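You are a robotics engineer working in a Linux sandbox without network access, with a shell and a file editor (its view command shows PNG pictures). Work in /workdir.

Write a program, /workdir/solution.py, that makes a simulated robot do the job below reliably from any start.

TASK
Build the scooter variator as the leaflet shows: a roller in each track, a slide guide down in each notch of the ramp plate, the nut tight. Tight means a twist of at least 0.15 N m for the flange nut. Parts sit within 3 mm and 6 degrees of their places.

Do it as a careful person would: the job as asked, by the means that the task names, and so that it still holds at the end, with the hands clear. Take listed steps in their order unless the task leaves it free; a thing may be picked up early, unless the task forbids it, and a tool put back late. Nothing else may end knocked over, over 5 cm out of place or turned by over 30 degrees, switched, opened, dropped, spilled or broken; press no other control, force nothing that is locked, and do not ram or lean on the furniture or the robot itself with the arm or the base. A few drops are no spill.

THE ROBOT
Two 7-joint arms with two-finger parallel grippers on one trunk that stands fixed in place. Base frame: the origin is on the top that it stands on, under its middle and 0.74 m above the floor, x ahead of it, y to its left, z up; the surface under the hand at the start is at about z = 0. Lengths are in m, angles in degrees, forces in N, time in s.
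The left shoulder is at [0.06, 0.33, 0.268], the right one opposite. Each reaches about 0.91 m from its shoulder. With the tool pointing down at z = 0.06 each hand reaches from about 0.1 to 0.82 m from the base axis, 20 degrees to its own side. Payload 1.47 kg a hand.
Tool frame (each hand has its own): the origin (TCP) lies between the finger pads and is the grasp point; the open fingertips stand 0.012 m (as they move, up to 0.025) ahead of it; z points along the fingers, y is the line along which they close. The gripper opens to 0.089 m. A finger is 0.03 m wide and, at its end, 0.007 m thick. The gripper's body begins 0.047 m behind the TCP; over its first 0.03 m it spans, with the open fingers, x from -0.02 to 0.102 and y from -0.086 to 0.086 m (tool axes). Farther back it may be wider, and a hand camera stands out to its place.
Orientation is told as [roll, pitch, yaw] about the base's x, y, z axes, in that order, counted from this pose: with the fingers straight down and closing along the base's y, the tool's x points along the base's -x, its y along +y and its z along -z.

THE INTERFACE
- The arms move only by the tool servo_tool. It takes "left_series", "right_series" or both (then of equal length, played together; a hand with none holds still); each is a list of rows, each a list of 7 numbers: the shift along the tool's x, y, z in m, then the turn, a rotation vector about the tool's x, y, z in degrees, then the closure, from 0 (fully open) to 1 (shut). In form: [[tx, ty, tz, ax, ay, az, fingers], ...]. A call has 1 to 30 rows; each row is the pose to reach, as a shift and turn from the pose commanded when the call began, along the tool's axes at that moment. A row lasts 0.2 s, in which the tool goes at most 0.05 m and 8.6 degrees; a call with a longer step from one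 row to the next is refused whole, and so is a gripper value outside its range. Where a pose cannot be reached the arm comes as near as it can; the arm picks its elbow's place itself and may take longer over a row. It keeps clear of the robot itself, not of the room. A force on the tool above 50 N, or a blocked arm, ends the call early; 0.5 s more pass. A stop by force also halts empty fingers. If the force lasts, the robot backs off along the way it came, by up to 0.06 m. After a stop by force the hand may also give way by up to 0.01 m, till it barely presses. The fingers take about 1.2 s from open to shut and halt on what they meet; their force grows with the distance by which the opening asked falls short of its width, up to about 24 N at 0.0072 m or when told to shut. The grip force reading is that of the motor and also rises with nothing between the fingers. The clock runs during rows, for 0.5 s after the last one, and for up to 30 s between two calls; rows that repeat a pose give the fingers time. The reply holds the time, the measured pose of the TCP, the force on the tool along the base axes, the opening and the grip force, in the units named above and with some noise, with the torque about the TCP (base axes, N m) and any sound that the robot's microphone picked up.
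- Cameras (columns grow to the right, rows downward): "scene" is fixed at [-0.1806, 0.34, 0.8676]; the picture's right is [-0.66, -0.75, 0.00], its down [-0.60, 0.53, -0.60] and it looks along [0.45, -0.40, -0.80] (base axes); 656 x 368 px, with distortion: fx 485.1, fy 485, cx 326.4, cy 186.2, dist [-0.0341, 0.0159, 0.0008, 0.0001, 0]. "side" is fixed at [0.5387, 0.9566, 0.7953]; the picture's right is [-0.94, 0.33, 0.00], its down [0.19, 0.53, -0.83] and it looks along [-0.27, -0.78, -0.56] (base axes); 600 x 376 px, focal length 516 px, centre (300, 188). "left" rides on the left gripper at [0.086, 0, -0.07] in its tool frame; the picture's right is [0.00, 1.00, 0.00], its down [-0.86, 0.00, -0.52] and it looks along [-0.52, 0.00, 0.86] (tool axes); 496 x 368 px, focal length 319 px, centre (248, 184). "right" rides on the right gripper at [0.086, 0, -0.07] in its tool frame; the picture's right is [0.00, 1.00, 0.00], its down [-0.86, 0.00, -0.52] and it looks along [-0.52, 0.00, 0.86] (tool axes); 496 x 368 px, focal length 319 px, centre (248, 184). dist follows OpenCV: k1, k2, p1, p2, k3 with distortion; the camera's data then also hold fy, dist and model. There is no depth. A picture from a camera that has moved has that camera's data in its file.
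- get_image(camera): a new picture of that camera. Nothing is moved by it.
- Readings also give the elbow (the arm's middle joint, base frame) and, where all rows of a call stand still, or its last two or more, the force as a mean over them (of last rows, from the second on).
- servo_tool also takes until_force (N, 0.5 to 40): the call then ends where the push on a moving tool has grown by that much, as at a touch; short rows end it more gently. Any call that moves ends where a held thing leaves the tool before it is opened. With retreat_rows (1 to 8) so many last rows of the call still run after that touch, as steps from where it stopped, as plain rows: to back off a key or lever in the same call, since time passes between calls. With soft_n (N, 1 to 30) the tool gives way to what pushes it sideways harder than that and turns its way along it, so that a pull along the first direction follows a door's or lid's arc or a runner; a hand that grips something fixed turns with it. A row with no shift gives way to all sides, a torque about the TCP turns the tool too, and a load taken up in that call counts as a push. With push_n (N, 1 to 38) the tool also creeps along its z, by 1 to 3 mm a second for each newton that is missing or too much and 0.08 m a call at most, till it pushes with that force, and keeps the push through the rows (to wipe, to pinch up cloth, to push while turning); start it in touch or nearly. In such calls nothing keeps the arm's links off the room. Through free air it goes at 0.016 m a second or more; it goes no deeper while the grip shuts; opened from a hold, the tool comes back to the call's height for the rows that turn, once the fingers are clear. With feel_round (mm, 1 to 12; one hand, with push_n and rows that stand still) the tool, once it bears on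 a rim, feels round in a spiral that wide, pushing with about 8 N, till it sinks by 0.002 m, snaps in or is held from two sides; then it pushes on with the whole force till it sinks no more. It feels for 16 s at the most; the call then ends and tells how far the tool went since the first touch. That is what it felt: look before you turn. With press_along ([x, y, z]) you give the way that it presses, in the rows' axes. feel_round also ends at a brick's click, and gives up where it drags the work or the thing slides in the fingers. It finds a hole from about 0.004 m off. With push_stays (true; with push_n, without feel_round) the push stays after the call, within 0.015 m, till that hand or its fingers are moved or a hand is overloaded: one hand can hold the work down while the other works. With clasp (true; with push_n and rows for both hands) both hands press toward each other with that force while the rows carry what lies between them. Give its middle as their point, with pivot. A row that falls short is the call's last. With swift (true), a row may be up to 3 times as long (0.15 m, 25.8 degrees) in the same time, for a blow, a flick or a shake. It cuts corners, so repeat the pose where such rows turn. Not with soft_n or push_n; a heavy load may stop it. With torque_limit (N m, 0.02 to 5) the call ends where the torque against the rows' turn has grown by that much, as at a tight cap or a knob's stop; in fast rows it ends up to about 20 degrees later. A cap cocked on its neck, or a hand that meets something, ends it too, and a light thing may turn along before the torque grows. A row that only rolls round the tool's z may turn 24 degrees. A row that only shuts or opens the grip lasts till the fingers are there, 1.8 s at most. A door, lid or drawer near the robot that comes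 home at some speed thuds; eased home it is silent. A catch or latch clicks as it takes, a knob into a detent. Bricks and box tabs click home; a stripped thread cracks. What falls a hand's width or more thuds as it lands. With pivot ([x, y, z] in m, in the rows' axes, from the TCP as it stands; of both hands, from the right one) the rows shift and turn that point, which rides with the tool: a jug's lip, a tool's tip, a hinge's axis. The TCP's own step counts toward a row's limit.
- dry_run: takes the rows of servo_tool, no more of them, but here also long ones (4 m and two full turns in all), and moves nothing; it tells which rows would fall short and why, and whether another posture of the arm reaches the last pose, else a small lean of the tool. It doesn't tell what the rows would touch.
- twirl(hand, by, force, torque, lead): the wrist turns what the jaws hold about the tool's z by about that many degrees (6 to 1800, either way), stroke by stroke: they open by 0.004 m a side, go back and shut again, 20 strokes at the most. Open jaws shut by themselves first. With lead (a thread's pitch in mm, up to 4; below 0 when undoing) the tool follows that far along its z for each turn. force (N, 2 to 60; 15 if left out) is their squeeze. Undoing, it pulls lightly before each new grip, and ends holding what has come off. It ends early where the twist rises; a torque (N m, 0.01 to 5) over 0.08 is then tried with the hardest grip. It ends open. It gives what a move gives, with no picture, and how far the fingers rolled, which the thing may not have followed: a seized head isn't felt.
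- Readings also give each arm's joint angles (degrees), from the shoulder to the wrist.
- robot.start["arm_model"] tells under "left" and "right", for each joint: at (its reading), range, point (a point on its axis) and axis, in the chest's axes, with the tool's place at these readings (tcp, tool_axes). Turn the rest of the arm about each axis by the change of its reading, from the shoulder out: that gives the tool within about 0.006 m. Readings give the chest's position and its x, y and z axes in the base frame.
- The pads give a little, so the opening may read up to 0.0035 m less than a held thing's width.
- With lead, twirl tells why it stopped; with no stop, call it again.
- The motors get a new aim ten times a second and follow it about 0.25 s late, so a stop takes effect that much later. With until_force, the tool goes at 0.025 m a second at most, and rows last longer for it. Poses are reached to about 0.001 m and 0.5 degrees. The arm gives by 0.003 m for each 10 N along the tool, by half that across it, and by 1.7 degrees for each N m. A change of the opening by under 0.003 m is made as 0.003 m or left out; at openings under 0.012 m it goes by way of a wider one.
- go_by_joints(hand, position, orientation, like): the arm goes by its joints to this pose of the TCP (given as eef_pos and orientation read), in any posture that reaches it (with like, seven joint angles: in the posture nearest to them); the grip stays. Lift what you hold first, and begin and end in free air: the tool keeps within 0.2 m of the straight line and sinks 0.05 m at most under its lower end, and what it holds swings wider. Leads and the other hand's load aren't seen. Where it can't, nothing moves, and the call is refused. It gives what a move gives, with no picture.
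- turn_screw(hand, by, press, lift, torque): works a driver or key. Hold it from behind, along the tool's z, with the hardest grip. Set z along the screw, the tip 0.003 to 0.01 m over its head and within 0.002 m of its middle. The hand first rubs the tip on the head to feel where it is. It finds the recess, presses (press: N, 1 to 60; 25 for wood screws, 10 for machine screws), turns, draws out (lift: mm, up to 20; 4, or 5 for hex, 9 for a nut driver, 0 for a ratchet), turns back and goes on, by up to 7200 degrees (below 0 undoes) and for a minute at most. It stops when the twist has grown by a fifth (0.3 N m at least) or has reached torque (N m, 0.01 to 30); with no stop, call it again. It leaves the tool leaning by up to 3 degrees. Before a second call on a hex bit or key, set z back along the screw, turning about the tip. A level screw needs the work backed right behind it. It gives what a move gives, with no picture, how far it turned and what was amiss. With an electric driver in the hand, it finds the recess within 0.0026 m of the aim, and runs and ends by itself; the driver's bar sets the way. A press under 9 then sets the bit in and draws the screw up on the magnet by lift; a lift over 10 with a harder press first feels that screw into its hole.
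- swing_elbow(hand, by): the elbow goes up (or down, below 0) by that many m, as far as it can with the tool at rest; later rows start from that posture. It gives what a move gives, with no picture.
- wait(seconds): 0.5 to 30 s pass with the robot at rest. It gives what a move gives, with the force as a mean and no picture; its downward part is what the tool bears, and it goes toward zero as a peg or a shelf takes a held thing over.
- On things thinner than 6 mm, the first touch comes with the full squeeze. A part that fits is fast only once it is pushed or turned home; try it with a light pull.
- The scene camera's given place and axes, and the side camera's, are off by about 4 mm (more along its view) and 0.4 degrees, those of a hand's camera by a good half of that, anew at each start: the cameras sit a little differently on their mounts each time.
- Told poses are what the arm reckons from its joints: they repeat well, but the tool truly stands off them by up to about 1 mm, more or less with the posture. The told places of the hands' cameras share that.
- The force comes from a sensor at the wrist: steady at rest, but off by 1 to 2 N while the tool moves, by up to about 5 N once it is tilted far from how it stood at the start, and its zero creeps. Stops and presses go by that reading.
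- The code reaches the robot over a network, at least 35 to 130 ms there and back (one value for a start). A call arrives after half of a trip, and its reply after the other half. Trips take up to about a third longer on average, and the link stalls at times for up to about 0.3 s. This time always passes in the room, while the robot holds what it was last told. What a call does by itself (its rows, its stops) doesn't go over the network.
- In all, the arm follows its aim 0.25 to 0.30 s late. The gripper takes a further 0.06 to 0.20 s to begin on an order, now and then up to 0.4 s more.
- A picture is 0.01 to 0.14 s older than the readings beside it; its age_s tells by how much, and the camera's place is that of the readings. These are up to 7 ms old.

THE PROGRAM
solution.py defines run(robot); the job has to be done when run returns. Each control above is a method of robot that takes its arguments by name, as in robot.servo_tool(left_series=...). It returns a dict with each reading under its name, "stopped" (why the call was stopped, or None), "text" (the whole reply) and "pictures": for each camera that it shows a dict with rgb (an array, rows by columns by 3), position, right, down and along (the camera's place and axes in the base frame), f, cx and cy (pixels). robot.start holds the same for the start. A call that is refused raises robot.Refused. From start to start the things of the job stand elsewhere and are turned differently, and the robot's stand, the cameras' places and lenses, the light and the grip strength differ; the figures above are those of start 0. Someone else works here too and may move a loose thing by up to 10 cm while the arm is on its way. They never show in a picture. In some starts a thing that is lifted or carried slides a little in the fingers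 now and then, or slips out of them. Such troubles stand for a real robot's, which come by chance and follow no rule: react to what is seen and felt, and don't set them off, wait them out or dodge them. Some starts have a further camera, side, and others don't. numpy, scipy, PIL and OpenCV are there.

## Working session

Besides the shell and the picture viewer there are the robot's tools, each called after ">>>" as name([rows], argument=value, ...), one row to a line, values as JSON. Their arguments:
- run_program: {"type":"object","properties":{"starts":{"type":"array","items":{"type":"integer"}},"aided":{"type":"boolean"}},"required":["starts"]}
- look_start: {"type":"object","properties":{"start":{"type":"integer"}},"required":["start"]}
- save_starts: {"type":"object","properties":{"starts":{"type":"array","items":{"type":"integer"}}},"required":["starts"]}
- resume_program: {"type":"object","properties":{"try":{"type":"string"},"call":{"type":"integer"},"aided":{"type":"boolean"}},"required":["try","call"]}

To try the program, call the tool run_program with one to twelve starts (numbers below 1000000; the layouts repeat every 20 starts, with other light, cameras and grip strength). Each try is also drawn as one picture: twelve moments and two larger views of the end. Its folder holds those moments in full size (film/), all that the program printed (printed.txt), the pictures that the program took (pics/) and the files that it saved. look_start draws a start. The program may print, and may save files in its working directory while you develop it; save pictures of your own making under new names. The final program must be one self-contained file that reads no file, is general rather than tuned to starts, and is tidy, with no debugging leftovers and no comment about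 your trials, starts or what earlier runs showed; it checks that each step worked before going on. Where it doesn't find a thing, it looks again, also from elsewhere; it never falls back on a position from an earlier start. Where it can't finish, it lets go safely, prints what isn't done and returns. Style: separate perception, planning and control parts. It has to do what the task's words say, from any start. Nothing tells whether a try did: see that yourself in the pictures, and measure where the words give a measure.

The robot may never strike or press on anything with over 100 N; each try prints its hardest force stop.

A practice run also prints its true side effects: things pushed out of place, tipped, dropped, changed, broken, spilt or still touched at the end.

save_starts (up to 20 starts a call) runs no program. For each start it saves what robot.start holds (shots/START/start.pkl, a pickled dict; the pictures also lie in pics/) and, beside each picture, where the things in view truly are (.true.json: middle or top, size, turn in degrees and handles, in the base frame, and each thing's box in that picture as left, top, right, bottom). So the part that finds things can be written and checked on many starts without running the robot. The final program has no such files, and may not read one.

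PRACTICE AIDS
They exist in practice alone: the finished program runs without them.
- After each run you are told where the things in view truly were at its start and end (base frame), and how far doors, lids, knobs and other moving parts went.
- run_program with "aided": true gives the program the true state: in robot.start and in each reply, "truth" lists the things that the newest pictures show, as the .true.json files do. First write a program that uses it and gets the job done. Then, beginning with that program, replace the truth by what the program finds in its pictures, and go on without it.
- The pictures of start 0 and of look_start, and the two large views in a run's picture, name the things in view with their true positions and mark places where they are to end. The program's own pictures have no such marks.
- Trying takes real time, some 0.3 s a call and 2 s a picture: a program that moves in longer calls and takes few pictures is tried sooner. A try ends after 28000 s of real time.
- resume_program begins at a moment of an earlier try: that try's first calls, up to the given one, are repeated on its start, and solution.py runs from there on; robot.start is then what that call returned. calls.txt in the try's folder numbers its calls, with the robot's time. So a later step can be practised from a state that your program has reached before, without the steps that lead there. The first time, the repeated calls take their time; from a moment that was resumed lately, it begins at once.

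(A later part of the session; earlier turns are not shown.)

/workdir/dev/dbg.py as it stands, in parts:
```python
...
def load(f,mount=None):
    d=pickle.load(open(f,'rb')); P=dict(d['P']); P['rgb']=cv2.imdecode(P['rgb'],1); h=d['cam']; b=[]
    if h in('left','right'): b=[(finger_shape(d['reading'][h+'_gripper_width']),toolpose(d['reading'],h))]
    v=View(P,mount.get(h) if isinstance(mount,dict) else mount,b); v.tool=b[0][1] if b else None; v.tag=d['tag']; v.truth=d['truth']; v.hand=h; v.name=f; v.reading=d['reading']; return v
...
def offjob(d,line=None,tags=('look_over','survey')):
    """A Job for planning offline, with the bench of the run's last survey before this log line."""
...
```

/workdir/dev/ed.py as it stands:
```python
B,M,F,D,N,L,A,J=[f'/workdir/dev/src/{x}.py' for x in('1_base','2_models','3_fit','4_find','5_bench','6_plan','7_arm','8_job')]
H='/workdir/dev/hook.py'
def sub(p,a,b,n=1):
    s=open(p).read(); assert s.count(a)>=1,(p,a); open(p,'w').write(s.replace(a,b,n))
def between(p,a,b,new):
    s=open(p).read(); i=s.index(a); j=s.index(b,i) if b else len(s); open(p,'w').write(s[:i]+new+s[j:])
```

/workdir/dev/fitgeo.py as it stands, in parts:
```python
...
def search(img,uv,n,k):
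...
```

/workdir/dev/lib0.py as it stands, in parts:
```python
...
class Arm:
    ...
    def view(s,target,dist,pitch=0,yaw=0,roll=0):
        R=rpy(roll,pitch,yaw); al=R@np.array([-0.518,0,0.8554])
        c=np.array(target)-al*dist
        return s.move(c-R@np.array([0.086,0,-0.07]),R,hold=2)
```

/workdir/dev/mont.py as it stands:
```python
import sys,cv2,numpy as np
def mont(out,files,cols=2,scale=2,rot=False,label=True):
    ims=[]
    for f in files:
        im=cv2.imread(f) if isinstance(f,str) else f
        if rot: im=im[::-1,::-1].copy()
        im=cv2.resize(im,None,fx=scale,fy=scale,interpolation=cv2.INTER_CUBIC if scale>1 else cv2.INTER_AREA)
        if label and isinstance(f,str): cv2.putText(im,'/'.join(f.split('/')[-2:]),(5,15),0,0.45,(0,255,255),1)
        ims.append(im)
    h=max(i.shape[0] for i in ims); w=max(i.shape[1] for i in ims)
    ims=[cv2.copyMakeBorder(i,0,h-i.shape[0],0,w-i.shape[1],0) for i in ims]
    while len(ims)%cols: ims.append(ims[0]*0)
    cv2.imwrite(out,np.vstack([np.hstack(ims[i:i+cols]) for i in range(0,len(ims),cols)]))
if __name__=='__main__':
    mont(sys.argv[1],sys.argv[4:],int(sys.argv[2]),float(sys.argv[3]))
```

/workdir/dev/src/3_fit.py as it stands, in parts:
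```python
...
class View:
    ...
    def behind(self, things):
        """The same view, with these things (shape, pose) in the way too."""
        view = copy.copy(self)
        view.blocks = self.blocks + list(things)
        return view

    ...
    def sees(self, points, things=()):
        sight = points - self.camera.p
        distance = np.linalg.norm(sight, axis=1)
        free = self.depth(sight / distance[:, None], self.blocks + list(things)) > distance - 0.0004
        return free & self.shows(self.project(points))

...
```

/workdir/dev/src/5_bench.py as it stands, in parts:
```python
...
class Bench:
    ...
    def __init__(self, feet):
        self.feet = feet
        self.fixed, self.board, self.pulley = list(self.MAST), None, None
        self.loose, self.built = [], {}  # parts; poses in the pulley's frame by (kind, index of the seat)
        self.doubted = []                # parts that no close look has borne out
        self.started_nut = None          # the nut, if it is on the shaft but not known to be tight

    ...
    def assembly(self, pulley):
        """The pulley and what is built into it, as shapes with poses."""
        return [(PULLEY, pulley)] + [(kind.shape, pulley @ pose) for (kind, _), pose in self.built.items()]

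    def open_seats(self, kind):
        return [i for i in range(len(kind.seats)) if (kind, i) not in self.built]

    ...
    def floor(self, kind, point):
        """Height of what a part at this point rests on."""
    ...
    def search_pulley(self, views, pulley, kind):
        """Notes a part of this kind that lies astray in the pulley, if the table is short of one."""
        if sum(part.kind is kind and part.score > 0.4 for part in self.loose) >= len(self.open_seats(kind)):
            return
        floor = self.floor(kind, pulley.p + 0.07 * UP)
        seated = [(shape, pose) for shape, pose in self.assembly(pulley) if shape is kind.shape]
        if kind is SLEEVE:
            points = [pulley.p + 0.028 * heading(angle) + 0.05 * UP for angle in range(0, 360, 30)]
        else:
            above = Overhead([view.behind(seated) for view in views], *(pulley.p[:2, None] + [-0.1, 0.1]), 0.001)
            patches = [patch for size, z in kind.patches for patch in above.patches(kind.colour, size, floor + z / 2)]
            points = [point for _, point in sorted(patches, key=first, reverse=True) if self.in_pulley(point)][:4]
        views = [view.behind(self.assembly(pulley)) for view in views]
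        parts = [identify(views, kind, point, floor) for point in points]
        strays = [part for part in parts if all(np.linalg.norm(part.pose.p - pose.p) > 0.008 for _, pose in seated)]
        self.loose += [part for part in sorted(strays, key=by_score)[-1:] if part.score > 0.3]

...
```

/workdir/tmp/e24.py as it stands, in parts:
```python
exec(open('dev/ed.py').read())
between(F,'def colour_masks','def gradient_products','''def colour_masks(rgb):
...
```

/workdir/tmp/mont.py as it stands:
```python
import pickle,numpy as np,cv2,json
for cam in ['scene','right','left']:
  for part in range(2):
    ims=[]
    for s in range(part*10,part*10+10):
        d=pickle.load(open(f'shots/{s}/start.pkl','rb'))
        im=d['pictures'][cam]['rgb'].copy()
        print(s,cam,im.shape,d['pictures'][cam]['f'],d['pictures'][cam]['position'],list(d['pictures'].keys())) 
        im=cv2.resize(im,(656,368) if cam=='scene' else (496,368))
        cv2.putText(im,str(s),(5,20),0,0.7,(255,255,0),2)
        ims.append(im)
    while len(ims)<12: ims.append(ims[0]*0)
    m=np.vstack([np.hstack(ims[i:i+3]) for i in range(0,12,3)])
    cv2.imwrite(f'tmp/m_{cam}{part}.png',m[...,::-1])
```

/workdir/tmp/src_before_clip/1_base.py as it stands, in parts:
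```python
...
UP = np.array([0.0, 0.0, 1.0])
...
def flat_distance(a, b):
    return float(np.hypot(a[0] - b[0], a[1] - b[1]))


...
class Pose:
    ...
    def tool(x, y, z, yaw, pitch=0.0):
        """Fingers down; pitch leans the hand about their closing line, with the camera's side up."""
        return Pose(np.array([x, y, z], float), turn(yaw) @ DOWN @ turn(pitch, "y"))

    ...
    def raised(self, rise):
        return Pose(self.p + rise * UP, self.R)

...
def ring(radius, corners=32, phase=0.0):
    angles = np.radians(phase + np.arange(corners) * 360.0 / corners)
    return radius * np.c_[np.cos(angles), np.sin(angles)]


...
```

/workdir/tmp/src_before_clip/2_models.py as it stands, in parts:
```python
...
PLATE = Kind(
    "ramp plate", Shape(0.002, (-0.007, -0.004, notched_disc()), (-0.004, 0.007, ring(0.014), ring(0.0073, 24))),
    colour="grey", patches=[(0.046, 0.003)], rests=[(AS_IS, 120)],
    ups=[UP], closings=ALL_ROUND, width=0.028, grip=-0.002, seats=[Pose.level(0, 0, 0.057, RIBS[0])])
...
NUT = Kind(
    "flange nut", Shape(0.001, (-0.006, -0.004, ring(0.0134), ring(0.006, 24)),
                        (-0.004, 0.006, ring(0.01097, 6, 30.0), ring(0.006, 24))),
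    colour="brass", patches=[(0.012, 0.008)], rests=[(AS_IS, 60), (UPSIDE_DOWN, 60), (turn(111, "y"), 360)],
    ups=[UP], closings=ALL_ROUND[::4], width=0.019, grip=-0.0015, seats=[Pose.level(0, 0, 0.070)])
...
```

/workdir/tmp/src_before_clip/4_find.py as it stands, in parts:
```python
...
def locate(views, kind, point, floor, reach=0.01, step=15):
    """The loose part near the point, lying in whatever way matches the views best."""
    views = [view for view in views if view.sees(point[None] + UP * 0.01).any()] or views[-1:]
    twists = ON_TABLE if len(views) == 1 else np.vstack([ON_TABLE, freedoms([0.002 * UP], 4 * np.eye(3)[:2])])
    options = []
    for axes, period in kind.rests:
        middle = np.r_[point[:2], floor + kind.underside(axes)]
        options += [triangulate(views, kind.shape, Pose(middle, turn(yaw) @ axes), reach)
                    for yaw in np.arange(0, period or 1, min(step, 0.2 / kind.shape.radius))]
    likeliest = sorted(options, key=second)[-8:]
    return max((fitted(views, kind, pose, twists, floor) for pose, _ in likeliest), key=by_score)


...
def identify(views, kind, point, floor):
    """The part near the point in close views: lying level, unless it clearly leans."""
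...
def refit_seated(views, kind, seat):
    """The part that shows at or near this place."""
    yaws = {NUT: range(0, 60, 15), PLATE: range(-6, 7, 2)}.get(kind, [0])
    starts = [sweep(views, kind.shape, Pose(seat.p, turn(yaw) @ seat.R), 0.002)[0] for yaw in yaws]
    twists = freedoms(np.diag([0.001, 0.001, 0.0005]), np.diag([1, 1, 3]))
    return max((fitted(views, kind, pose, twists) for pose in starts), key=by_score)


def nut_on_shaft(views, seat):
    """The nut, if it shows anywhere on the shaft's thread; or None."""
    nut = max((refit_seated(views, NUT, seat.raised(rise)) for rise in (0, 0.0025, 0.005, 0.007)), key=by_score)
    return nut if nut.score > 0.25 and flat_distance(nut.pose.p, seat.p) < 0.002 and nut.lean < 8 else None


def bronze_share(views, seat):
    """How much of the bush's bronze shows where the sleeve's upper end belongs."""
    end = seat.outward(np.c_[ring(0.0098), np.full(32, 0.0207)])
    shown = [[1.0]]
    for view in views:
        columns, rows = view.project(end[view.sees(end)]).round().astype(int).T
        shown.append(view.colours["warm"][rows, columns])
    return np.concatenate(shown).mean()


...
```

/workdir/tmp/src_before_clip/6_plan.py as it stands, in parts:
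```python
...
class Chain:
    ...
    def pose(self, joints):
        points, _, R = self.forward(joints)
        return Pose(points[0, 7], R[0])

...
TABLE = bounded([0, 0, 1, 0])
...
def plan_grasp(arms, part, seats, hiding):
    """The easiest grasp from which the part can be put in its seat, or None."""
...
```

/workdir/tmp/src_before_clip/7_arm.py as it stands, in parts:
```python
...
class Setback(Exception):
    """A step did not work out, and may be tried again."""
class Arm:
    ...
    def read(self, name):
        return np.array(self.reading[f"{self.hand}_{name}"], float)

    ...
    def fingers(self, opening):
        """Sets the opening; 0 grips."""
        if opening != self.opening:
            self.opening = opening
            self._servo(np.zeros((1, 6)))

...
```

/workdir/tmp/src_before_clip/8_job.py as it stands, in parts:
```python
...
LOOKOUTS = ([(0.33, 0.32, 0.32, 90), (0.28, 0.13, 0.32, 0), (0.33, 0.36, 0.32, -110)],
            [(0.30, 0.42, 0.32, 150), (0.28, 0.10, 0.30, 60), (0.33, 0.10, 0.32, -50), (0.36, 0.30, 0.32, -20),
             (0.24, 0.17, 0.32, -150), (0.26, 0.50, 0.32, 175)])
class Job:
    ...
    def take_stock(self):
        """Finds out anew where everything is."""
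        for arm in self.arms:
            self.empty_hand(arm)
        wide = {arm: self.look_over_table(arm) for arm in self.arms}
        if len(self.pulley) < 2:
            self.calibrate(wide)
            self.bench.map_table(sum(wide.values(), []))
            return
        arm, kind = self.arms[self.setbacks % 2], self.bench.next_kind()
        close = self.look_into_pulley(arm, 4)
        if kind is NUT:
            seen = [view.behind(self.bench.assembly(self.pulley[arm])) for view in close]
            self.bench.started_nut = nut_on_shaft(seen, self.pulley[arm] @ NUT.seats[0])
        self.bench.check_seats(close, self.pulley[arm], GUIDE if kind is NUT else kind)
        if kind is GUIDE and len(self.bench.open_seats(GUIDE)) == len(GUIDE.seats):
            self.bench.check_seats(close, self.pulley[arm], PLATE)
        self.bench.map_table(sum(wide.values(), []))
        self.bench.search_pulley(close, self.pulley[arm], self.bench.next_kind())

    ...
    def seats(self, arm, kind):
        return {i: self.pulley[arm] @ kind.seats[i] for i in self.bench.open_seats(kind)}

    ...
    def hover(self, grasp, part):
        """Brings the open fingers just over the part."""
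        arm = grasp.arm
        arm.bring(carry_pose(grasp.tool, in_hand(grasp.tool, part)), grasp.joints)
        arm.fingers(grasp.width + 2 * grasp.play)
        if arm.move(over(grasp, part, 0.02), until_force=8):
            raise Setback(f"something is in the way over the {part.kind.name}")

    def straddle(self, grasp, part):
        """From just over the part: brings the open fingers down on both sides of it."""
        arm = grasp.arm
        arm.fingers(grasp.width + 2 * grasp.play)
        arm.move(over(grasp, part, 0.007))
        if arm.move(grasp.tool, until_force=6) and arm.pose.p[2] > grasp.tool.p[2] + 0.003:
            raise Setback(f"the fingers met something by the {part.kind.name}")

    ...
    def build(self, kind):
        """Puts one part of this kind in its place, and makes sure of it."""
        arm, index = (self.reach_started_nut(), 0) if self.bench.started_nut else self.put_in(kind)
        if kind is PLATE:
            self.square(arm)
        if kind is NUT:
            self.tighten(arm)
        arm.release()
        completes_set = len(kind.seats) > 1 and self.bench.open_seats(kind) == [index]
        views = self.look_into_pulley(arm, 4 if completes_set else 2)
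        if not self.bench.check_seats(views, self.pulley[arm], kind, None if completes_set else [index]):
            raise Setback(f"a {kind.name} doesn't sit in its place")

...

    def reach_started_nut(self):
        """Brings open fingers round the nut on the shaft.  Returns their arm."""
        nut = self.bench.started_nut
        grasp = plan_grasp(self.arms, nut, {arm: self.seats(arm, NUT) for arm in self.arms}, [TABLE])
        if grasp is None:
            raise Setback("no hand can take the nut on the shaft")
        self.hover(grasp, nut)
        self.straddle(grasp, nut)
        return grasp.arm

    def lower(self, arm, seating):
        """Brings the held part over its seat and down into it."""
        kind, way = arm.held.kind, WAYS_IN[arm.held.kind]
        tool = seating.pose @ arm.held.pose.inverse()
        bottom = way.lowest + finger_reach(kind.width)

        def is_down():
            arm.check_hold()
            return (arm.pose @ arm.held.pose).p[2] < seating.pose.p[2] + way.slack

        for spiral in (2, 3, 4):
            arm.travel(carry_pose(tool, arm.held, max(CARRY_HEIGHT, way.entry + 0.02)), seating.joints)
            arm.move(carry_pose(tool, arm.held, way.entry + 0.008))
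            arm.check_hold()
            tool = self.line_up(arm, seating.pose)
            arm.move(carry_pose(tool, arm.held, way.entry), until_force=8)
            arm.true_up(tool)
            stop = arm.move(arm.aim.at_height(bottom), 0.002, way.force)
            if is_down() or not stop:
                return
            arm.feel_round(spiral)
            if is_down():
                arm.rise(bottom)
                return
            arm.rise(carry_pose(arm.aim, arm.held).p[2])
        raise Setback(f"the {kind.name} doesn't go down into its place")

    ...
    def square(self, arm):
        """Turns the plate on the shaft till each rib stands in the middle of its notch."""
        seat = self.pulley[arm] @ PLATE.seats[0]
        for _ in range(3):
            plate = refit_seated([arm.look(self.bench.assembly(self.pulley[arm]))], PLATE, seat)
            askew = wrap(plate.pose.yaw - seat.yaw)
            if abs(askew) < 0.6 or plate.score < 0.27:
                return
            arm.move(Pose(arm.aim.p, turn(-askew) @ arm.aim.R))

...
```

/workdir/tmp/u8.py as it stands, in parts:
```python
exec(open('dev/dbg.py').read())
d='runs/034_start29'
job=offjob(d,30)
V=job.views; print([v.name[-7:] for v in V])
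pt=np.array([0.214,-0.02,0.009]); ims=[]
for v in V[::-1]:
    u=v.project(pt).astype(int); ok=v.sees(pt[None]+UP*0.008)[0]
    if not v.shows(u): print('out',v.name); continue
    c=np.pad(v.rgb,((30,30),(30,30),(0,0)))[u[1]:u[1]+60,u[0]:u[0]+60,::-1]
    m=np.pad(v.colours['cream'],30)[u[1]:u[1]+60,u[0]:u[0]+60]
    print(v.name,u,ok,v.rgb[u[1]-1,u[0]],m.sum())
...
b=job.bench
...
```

```bash
cd /workdir && cat > tmp/e25.py <<'EOF'
exec(open('dev/ed.py').read())
sub(D,"    views = [view for view in views if view.sees(point[None] + UP * 0.01).any()] or views[-1:]\n",
"""    probes = point + np.c_[ring(0.3 * kind.shape.radius, 4), [0.01] * 4]
    views = [view for view in views if view.sees(probes).any()] or views[-1:]
""")
between(D,'def nut_on_shaft','def bronze_share','''def on_shaft(views, kind, seat):
    """The plate or the nut, if it shows on the shaft, however it is turned or far from tight; or None."""
    rises = (0, 0.0025, 0.005, 0.007) if kind is NUT else (0,)
    part = max((refit_seated(views, kind, seat.raised(rise)) for rise in rises), key=by_score)
    return part if part.score > 0.25 and flat_distance(part.pose.p, seat.p) < 0.002 and part.lean < 8 else None


''')
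sub(N,"        self.started_nut = None          # the nut, if it is on the shaft but not known to be tight","        self.unfinished = None           # a part on the shaft that is still to be turned")
sub(N,'''        """Notes a part of this kind that lies astray in the pulley, if the table is short of one."""
        if sum(part.kind''','''        """Notes a part of this kind that lies astray in the pulley, if the table is short of one."""
        if self.unfinished or sum(part.kind''')
between(N,"        if self.unfinished or sum(part.kind","        floor = self.floor(kind, pulley.p",'''        seen = [view.behind(self.assembly(pulley)) for view in views]
        self.unfinished = on_shaft(seen, kind, pulley @ kind.seats[0]) if kind in (PLATE, NUT) else None
        on_table = sum(part.kind is kind and part.score > 0.4 for part in self.loose)
        if self.unfinished or on_table >= len(self.open_seats(kind)):
            return
''')
sub(N,'''"""Notes a part of this kind that lies astray in the pulley, if the table is short of one."""''','''"""Notes a part of this kind that is unfinished on the shaft, or lies astray in the pulley."""''')
sub(N,"""        views = [view.behind(self.assembly(pulley)) for view in views]
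        parts = [identify(views, kind, point, floor) for point in points]""","""        parts = [identify(seen, kind, point, floor) for point in points]""")
sub(J,"""        if kind is NUT:
            seen = [view.behind(self.bench.assembly(self.pulley[arm])) for view in close]
            self.bench.started_nut = nut_on_shaft(seen, self.pulley[arm] @ NUT.seats[0])
""","")
sub(J,"(self.reach_started_nut(), 0) if self.bench.started_nut else","(self.reach_unfinished(), 0) if self.bench.unfinished else")
between(J,"    def reach_started_nut","    def lower",'''    def reach_unfinished(self):
        """Brings open fingers round the part that is on the shaft already.  Returns their arm."""
        part, self.bench.unfinished = self.bench.unfinished, None
        grasp = plan_grasp(self.arms, part, {arm: self.seats(arm, part.kind) for arm in self.arms}, [TABLE])
        if grasp is None:
            raise Setback(f"no hand can take the {part.kind.name} on the shaft")
        self.hover(grasp, part)
        self.straddle(grasp, part)
        return grasp.arm

''')
sub(J,"""        seat = self.pulley[arm] @ PLATE.seats[0]
        for _ in range(3):""","""        seat = self.pulley[arm] @ PLATE.seats[0]
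        arm.fingers(0)
        for _ in range(3):""")
EOF
python3 tmp/e25.py && sed -n '/def search_pulley/,/def free_spots/p' dev/src/5_bench.py; sed -e "s/034_start29/035_start35/; s/0.214,-0.02,0.009/0.124,0.005,0.009/" tmp/u8.py > tmp/u8b.py; python3 tmp/u8b.py | cut -c1-900
```

```text
    def search_pulley(self, views, pulley, kind):
        """Notes a part of this kind that is unfinished on the shaft, or lies astray in the pulley."""
        seen = [view.behind(self.assembly(pulley)) for view in views]
        self.unfinished = on_shaft(seen, kind, pulley @ kind.seats[0]) if kind in (PLATE, NUT) else None
        on_table = sum(part.kind is kind and part.score > 0.4 for part in self.loose)
        if self.unfinished or on_table >= len(self.open_seats(kind)):
            return
        floor = self.floor(kind, pulley.p + 0.07 * UP)
        seated = [(shape, pose) for shape, pose in self.assembly(pulley) if shape is kind.shape]
        if kind is SLEEVE:
            points = [pulley.p + 0.028 * heading(angle) + 0.05 * UP for angle in range(0, 360, 30)]
        else:
            above = Overhead([view.behind(seated) for view in views], *(pulley.p[:2, None] + [-0.1, 0.1]), 0.001)
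            patches = [patch for size, z in kind.patches for patch in above.patches(kind.colour, size, floor + z / 2)]
            points = [point for _, point in sorted(patches, key=first, reverse=True) if self.in_pulley(point)][:4]
        parts = [identify(seen, kind, point, floor) for point in points]
        strays = [part for part in parts if all(np.linalg.norm(part.pose.p - pose.p) > 0.008 for _, pose in seated)]
        self.loose += [part for part in sorted(strays, key=by_score)[-1:] if part.score > 0.3]

    def free_spots(self, near):
['006.pkl', '005.pkl', '004.pkl', '003.pkl', '002.pkl', '001.pkl']
out runs/035_start35/v001.pkl
out runs/035_start35/v002.pkl
runs/035_start35/v003.pkl [209 306] True [91 84 50] 87
out runs/035_start35/v004.pkl
out runs/035_start35/v005.pkl
runs/035_start35/v006.pkl [287 313] True [236 235 224] 42
cand [0.416 0.252 0.013] 0.51
cand [0.422 0.1   0.013] 0.6
cand [0.284 0.61  0.013] 0.24
cand [0.258 0.608 0.013] 0.22
cand [0.262 0.562 0.013] 0.22
cand [0.132 0.018 0.013] 0.24
cand [0.41  0.534 0.013] 0.16
cand [0.372 0.534 0.013] 0.2
cand [0.602 0.224 0.013] 0.11
cand [0.386 0.612 0.013] 0.13
cand [ 0.13  -0.01   0.013] 0.2
cand [0.424 0.606 0.013] 0.21
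cand [0.384 0.202 0.013] 0.11
cand [0.364 0.588 0.013] 0.16
cand [ 0.51  -0.164  0.013] 0.11
cand [ 0.514 -0.212  0.013] 0.09
cand [0.486 0.102 0.013] 0.1
cand [0.284 0.162 0.013] 0.11
cand [0.376 0.126 0.013] 0.1
cand [0.346 0.21  0.013] 0.09
cand [0.38  0.698 0.013] 0.12
cand [0.288 0.196 0.013] 0.11
cand [0.488 0.02  0.013] 0.07
[(0.76, [0.416, 0.252, 0.013]), (0.69, [0.114, 0.344, 0.013]), (0.69, [0.074, 0.276, 0.013]), (0.67, [0.116, -0.316, 0.013]), (0.64, [0.098, 0.368, 0.013]), (0.62, [0.422, 0.1, 0.013]), (0.62, [0.074, 0.382, 0.013]), (0.59, [0.098, 0.286, 0.013]), (0.57, [0.066, -0.386, 0.013]), (0.55, [0.284, 0.61, 0.013]), (0.55, [0.616, -0.088, 0.013]), (0.51, [0.068, -0.276, 0.013]), (0.47, [0.258, 0.608, 0.013]), (0.46, [0.534, 0.474, 0.013]), (0.45, [0.692, 0.054, 0.013]), (0.44, [0.02, 0.372, 0.013]), (0.44, [0.262, 0.562, 0.013]), (0.43, [0.132, 0.018, 0.013]), (0.43, [0.654, -0.076, 0.013]), (0.41, [0.652, -0.104, 0.013])]
[(array([0.416, 0.251, 0.009]), 0.51), (array([0.423, 0.099, 0.009]), 0.6), (array([0.283, 0.607, 0.008]), 0.24)]
```

View /workdir/tmp/a.png

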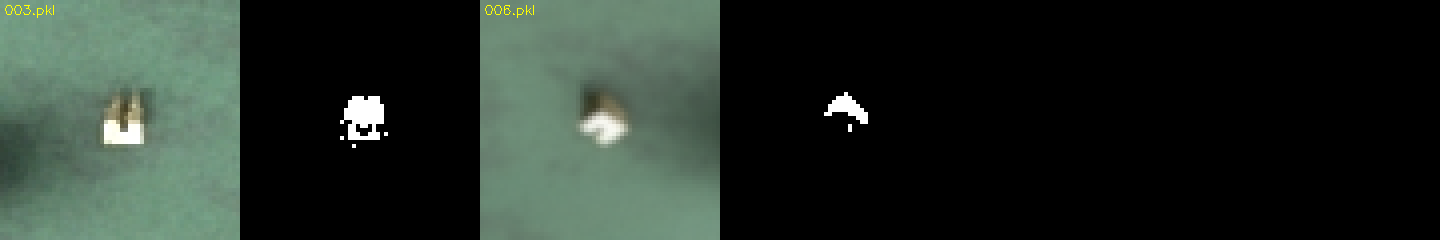

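```bash
cd /workdir && cat > tmp/u10.py <<'EOF'
import glob,re,pickle,numpy as np,collections
KIND={'sleeve':'steel sleeve','roller':'roller weight','ramp plate':'ramp plate','slide guide':'slide guide','flange nut':'flange nut'}
S=collections.defaultdict(list)
for d in sorted(glob.glob('/workdir/runs/0*')):
    try: L=open(d+'/log.txt').read().splitlines()
    except: continue
    for n,l in enumerate(L[:-2]):
        m=re.match(r'\d+ picture (\d+) \w+ examine (.*)',l)
        if not m or 'settle' not in L[n+2]: continue
        try: D=pickle.load(open(d+f'/v{int(m[1]):03d}.pkl','rb'))
        except: continue
        p=np.array(eval(re.search(r'\[.*?\]',L[n+1])[0]))*1e-3; s=float(L[n+2].split()[-1])
        T=[t for t in D['truth'] or [] if t['name']==KIND[m[2].strip()]]
        e=min([np.linalg.norm(p-t['centre']) for t in T]+[1])
        S[m[2].strip(),'high' if p[2]>0.036 else 'table','true' if e<0.004 else 'near' if e<0.02 else 'false'].append(s)
for k in sorted(S):
    v=np.sort(S[k]); print(k,len(v),(v[:8] if k[2]=='true' else v[::-1][:10]).tolist())
EOF
python3 tmp/u10.py
```

```text
('flange nut', 'table', 'false') 3 [0.03, 0.01, 0.01]
('flange nut', 'table', 'true') 53 [0.44, 0.45, 0.48, 0.49, 0.51, 0.53, 0.54, 0.54]
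('ramp plate', 'high', 'near') 26 [0.39, 0.38, 0.38, 0.37, 0.37, 0.36, 0.36, 0.36, 0.35, 0.34]
('ramp plate', 'high', 'true') 4 [0.34, 0.42, 0.44, 0.45]
('ramp plate', 'table', 'false') 1 [0.03]
('ramp plate', 'table', 'near') 2 [0.32, 0.23]
('ramp plate', 'table', 'true') 53 [0.56, 0.58, 0.59, 0.6, 0.61, 0.63, 0.64, 0.66]
('roller', 'table', 'true') 292 [0.44, 0.48, 0.48, 0.49, 0.49, 0.49, 0.49, 0.5]
('sleeve', 'table', 'near') 4 [0.73, 0.7, 0.62, 0.61]
('sleeve', 'table', 'true') 52 [0.35, 0.37, 0.39, 0.4, 0.41, 0.43, 0.43, 0.43]
('slide guide', 'high', 'true') 5 [0.33, 0.47, 0.48, 0.53, 0.72]
('slide guide', 'table', 'false') 10 [0.28, 0.24, 0.22, 0.21, 0.21, 0.19, 0.18, 0.15, 0.13, 0.09]
('slide guide', 'table', 'true') 162 [0.46, 0.5, 0.5, 0.53, 0.54, 0.55, 0.55, 0.55]
```

```bash
cd /workdir && cat > tmp/u11.py <<'EOF'
exec(open('dev/dbg.py').read())
d='runs/035_start35'
job=offjob(d,660); V=job.views[::-1]
G=np.array([[x,y,0.01] for x in np.arange(0.08,0.6,0.04) for y in np.arange(-0.44,0.45,0.04)])
def cov(V):
    c=np.zeros(len(G))
    for v in V:
        c+=v.sees(G)*(np.linalg.norm(G-v.camera.p,axis=1)<0.56)
    return c.reshape(13,-1).astype(int)
for i,v in enumerate(V):
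    pt=np.array([[0.124,0.005,0.01]]); print(i,v.hand,v.tool.p.round(2),round(v.tool.yaw),v.sees(pt)[0],np.linalg.norm(pt-v.camera.p).round(2))
first=[v for v in V if any(abs(v.tool.p[0]-x)<0.01 and abs(abs(v.tool.p[1])-y)<0.01 for x,y,_,_ in LOOKOUTS[0])]
print(cov(first))
print(cov(first+[v for v in V if abs(v.tool.p[0]-0.24)<0.01]))
EOF
python3 tmp/u11.py
```

```text
0 left [0.33 0.32 0.32] 90 False 0.49
1 left [0.28 0.13 0.32] 0 False 0.41
2 left [0.33 0.36 0.32] -110 True 0.62
3 left [0.3  0.42 0.32] -210 False 0.59
4 left [0.28 0.1  0.3 ] 60 False 0.38
5 left [0.33 0.1  0.32] -50 True 0.44
6 left [0.36 0.3  0.32] -20 False 0.52
7 left [0.24 0.17 0.32] -150 True 0.47
8 left [0.26 0.5  0.32] -185 False 0.66
9 right [ 0.33 -0.32  0.32] -90 False 0.5
10 right [ 0.28 -0.13  0.32] 0 False 0.41
11 right [ 0.33 -0.36  0.32] -250 True 0.63
12 right [ 0.3  -0.42  0.32] -150 False 0.59
13 right [ 0.28 -0.1   0.3 ] -60 False 0.38
14 right [ 0.33 -0.1   0.32] 50 True 0.44
15 right [ 0.36 -0.3   0.32] 20 False 0.53
16 right [ 0.24 -0.17  0.32] -210 True 0.47
17 right [ 0.26 -0.5   0.32] -175 False 0.66
[[2 2 2 2 2 1 1 1 0 0 0 0 0 0 0 1 1 1 2 2 2 2 2]
 [2 2 2 2 2 1 1 1 1 0 0 0 0 0 1 1 1 1 2 2 2 2 2]
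 [2 2 2 2 2 1 1 1 1 1 0 0 0 0 1 1 1 1 2 2 2 2 2]
 [2 2 2 2 2 1 1 1 1 1 0 0 0 1 1 1 1 1 2 2 2 2 2]
 [2 2 3 3 3 2 2 2 3 3 2 2 2 3 3 2 2 2 3 3 3 2 2]
 [2 3 3 3 3 2 2 2 3 3 3 2 3 3 3 2 2 2 3 3 3 3 2]
 [2 3 3 3 3 2 2 3 3 3 3 2 3 3 3 3 2 2 3 3 3 3 2]
 [2 3 3 3 3 2 2 3 3 3 3 2 3 3 3 3 2 2 3 3 3 3 1]
 [2 3 3 3 3 2 3 3 3 3 3 2 3 3 3 3 2 2 3 3 3 3 2]
 [2 2 3 3 3 2 2 3 3 3 2 2 2 3 3 3 3 2 3 3 3 3 2]
 [1 2 3 3 3 2 2 3 3 3 2 2 2 3 3 3 2 2 3 3 3 2 1]
 [1 1 2 3 3 2 2 2 3 2 2 2 2 3 2 2 2 2 3 3 2 1 1]
 [1 1 1 3 3 2 2 2 2 2 2 2 2 1 2 2 2 2 3 2 1 1 1]]
[[2 3 3 3 3 2 2 2 2 2 2 2 2 2 2 2 2 2 3 3 3 3 2]
 [2 3 3 3 3 2 2 2 3 2 2 2 2 2 3 2 2 2 3 3 3 3 2]
 [2 3 3 3 3 2 2 3 3 3 2 2 2 2 3 2 2 2 3 3 3 3 2]
 [2 2 3 3 3 2 2 3 3 3 2 2 2 3 3 3 2 2 3 3 3 2 2]
 [2 2 3 4 4 3 3 4 5 5 4 4 4 5 5 4 3 3 4 4 3 2 2]
 [2 3 3 3 3 3 3 4 5 5 5 4 5 5 5 4 3 3 3 3 3 3 2]
 [2 3 3 3 3 2 2 4 5 5 5 4 5 5 5 4 2 2 3 3 3 3 2]
 [2 3 3 3 3 2 2 3 3 5 5 4 5 5 3 3 2 2 3 3 3 3 1]
 [2 3 3 3 3 2 3 3 3 3 5 4 5 3 3 3 2 2 3 3 3 3 2]
 [2 2 3 3 3 2 2 3 3 3 2 2 2 3 3 3 3 2 3 3 3 3 2]
 [1 2 3 3 3 2 2 3 3 3 2 2 2 3 3 3 2 2 3 3 3 2 1]
 [1 1 2 3 3 2 2 2 3 2 2 2 2 3 2 2 2 2 3 3 2 1 1]
 [1 1 1 3 3 2 2 2 2 2 2 2 2 1 2 2 2 2 3 2 1 1 1]]
```

```bash
cd /workdir && ls dev dev/src && cat dev/mk.sh && cat dev/ed.py && wc -l dev/src/*.py
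```

```text
dev:
a1.py
askew.py
c1.py
dbg.py
drops.py
drops2.py
e1.py
e2.py
e3.py
e4.py
e5.py
e6.py
e7.py
e8.py
e9.py
ed.py
ev.sh
fitgeo.py
geo.py
hook.py
inhand.py
k0.py
last.py
lg.sh
lib0.py
mk.sh
model0.py
mont.py
raw.py
rep.py
res.py
shim.py
src

dev/src:
1_base.py
2_models.py
3_fit.py
4_find.py
5_bench.py
6_plan.py
7_arm.py
8_job.py
#!/bin/bash
cd /workdir; cat dev/src/[1-9]*.py > solution.py
[ "$1" = final ] || cat dev/shim.py dev/hook.py $1 >> solution.py
python3 -c "import solution" && wc -l solution.py
B,M,F,D,N,L,A,J=[f'/workdir/dev/src/{x}.py' for x in('1_base','2_models','3_fit','4_find','5_bench','6_plan','7_arm','8_job')]
H='/workdir/dev/hook.py'
def sub(p,a,b,n=1):
    s=open(p).read(); assert s.count(a)>=1,(p,a); open(p,'w').write(s.replace(a,b,n))
def between(p,a,b,new):
    s=open(p).read(); i=s.index(a); j=s.index(b,i) if b else len(s); open(p,'w').write(s[:i]+new+s[j:])
  196 dev/src/1_base.py
  100 dev/src/2_models.py
  188 dev/src/3_fit.py
  245 dev/src/4_find.py
  159 dev/src/5_bench.py
  362 dev/src/6_plan.py
  162 dev/src/7_arm.py
  339 dev/src/8_job.py
 1751 total
```

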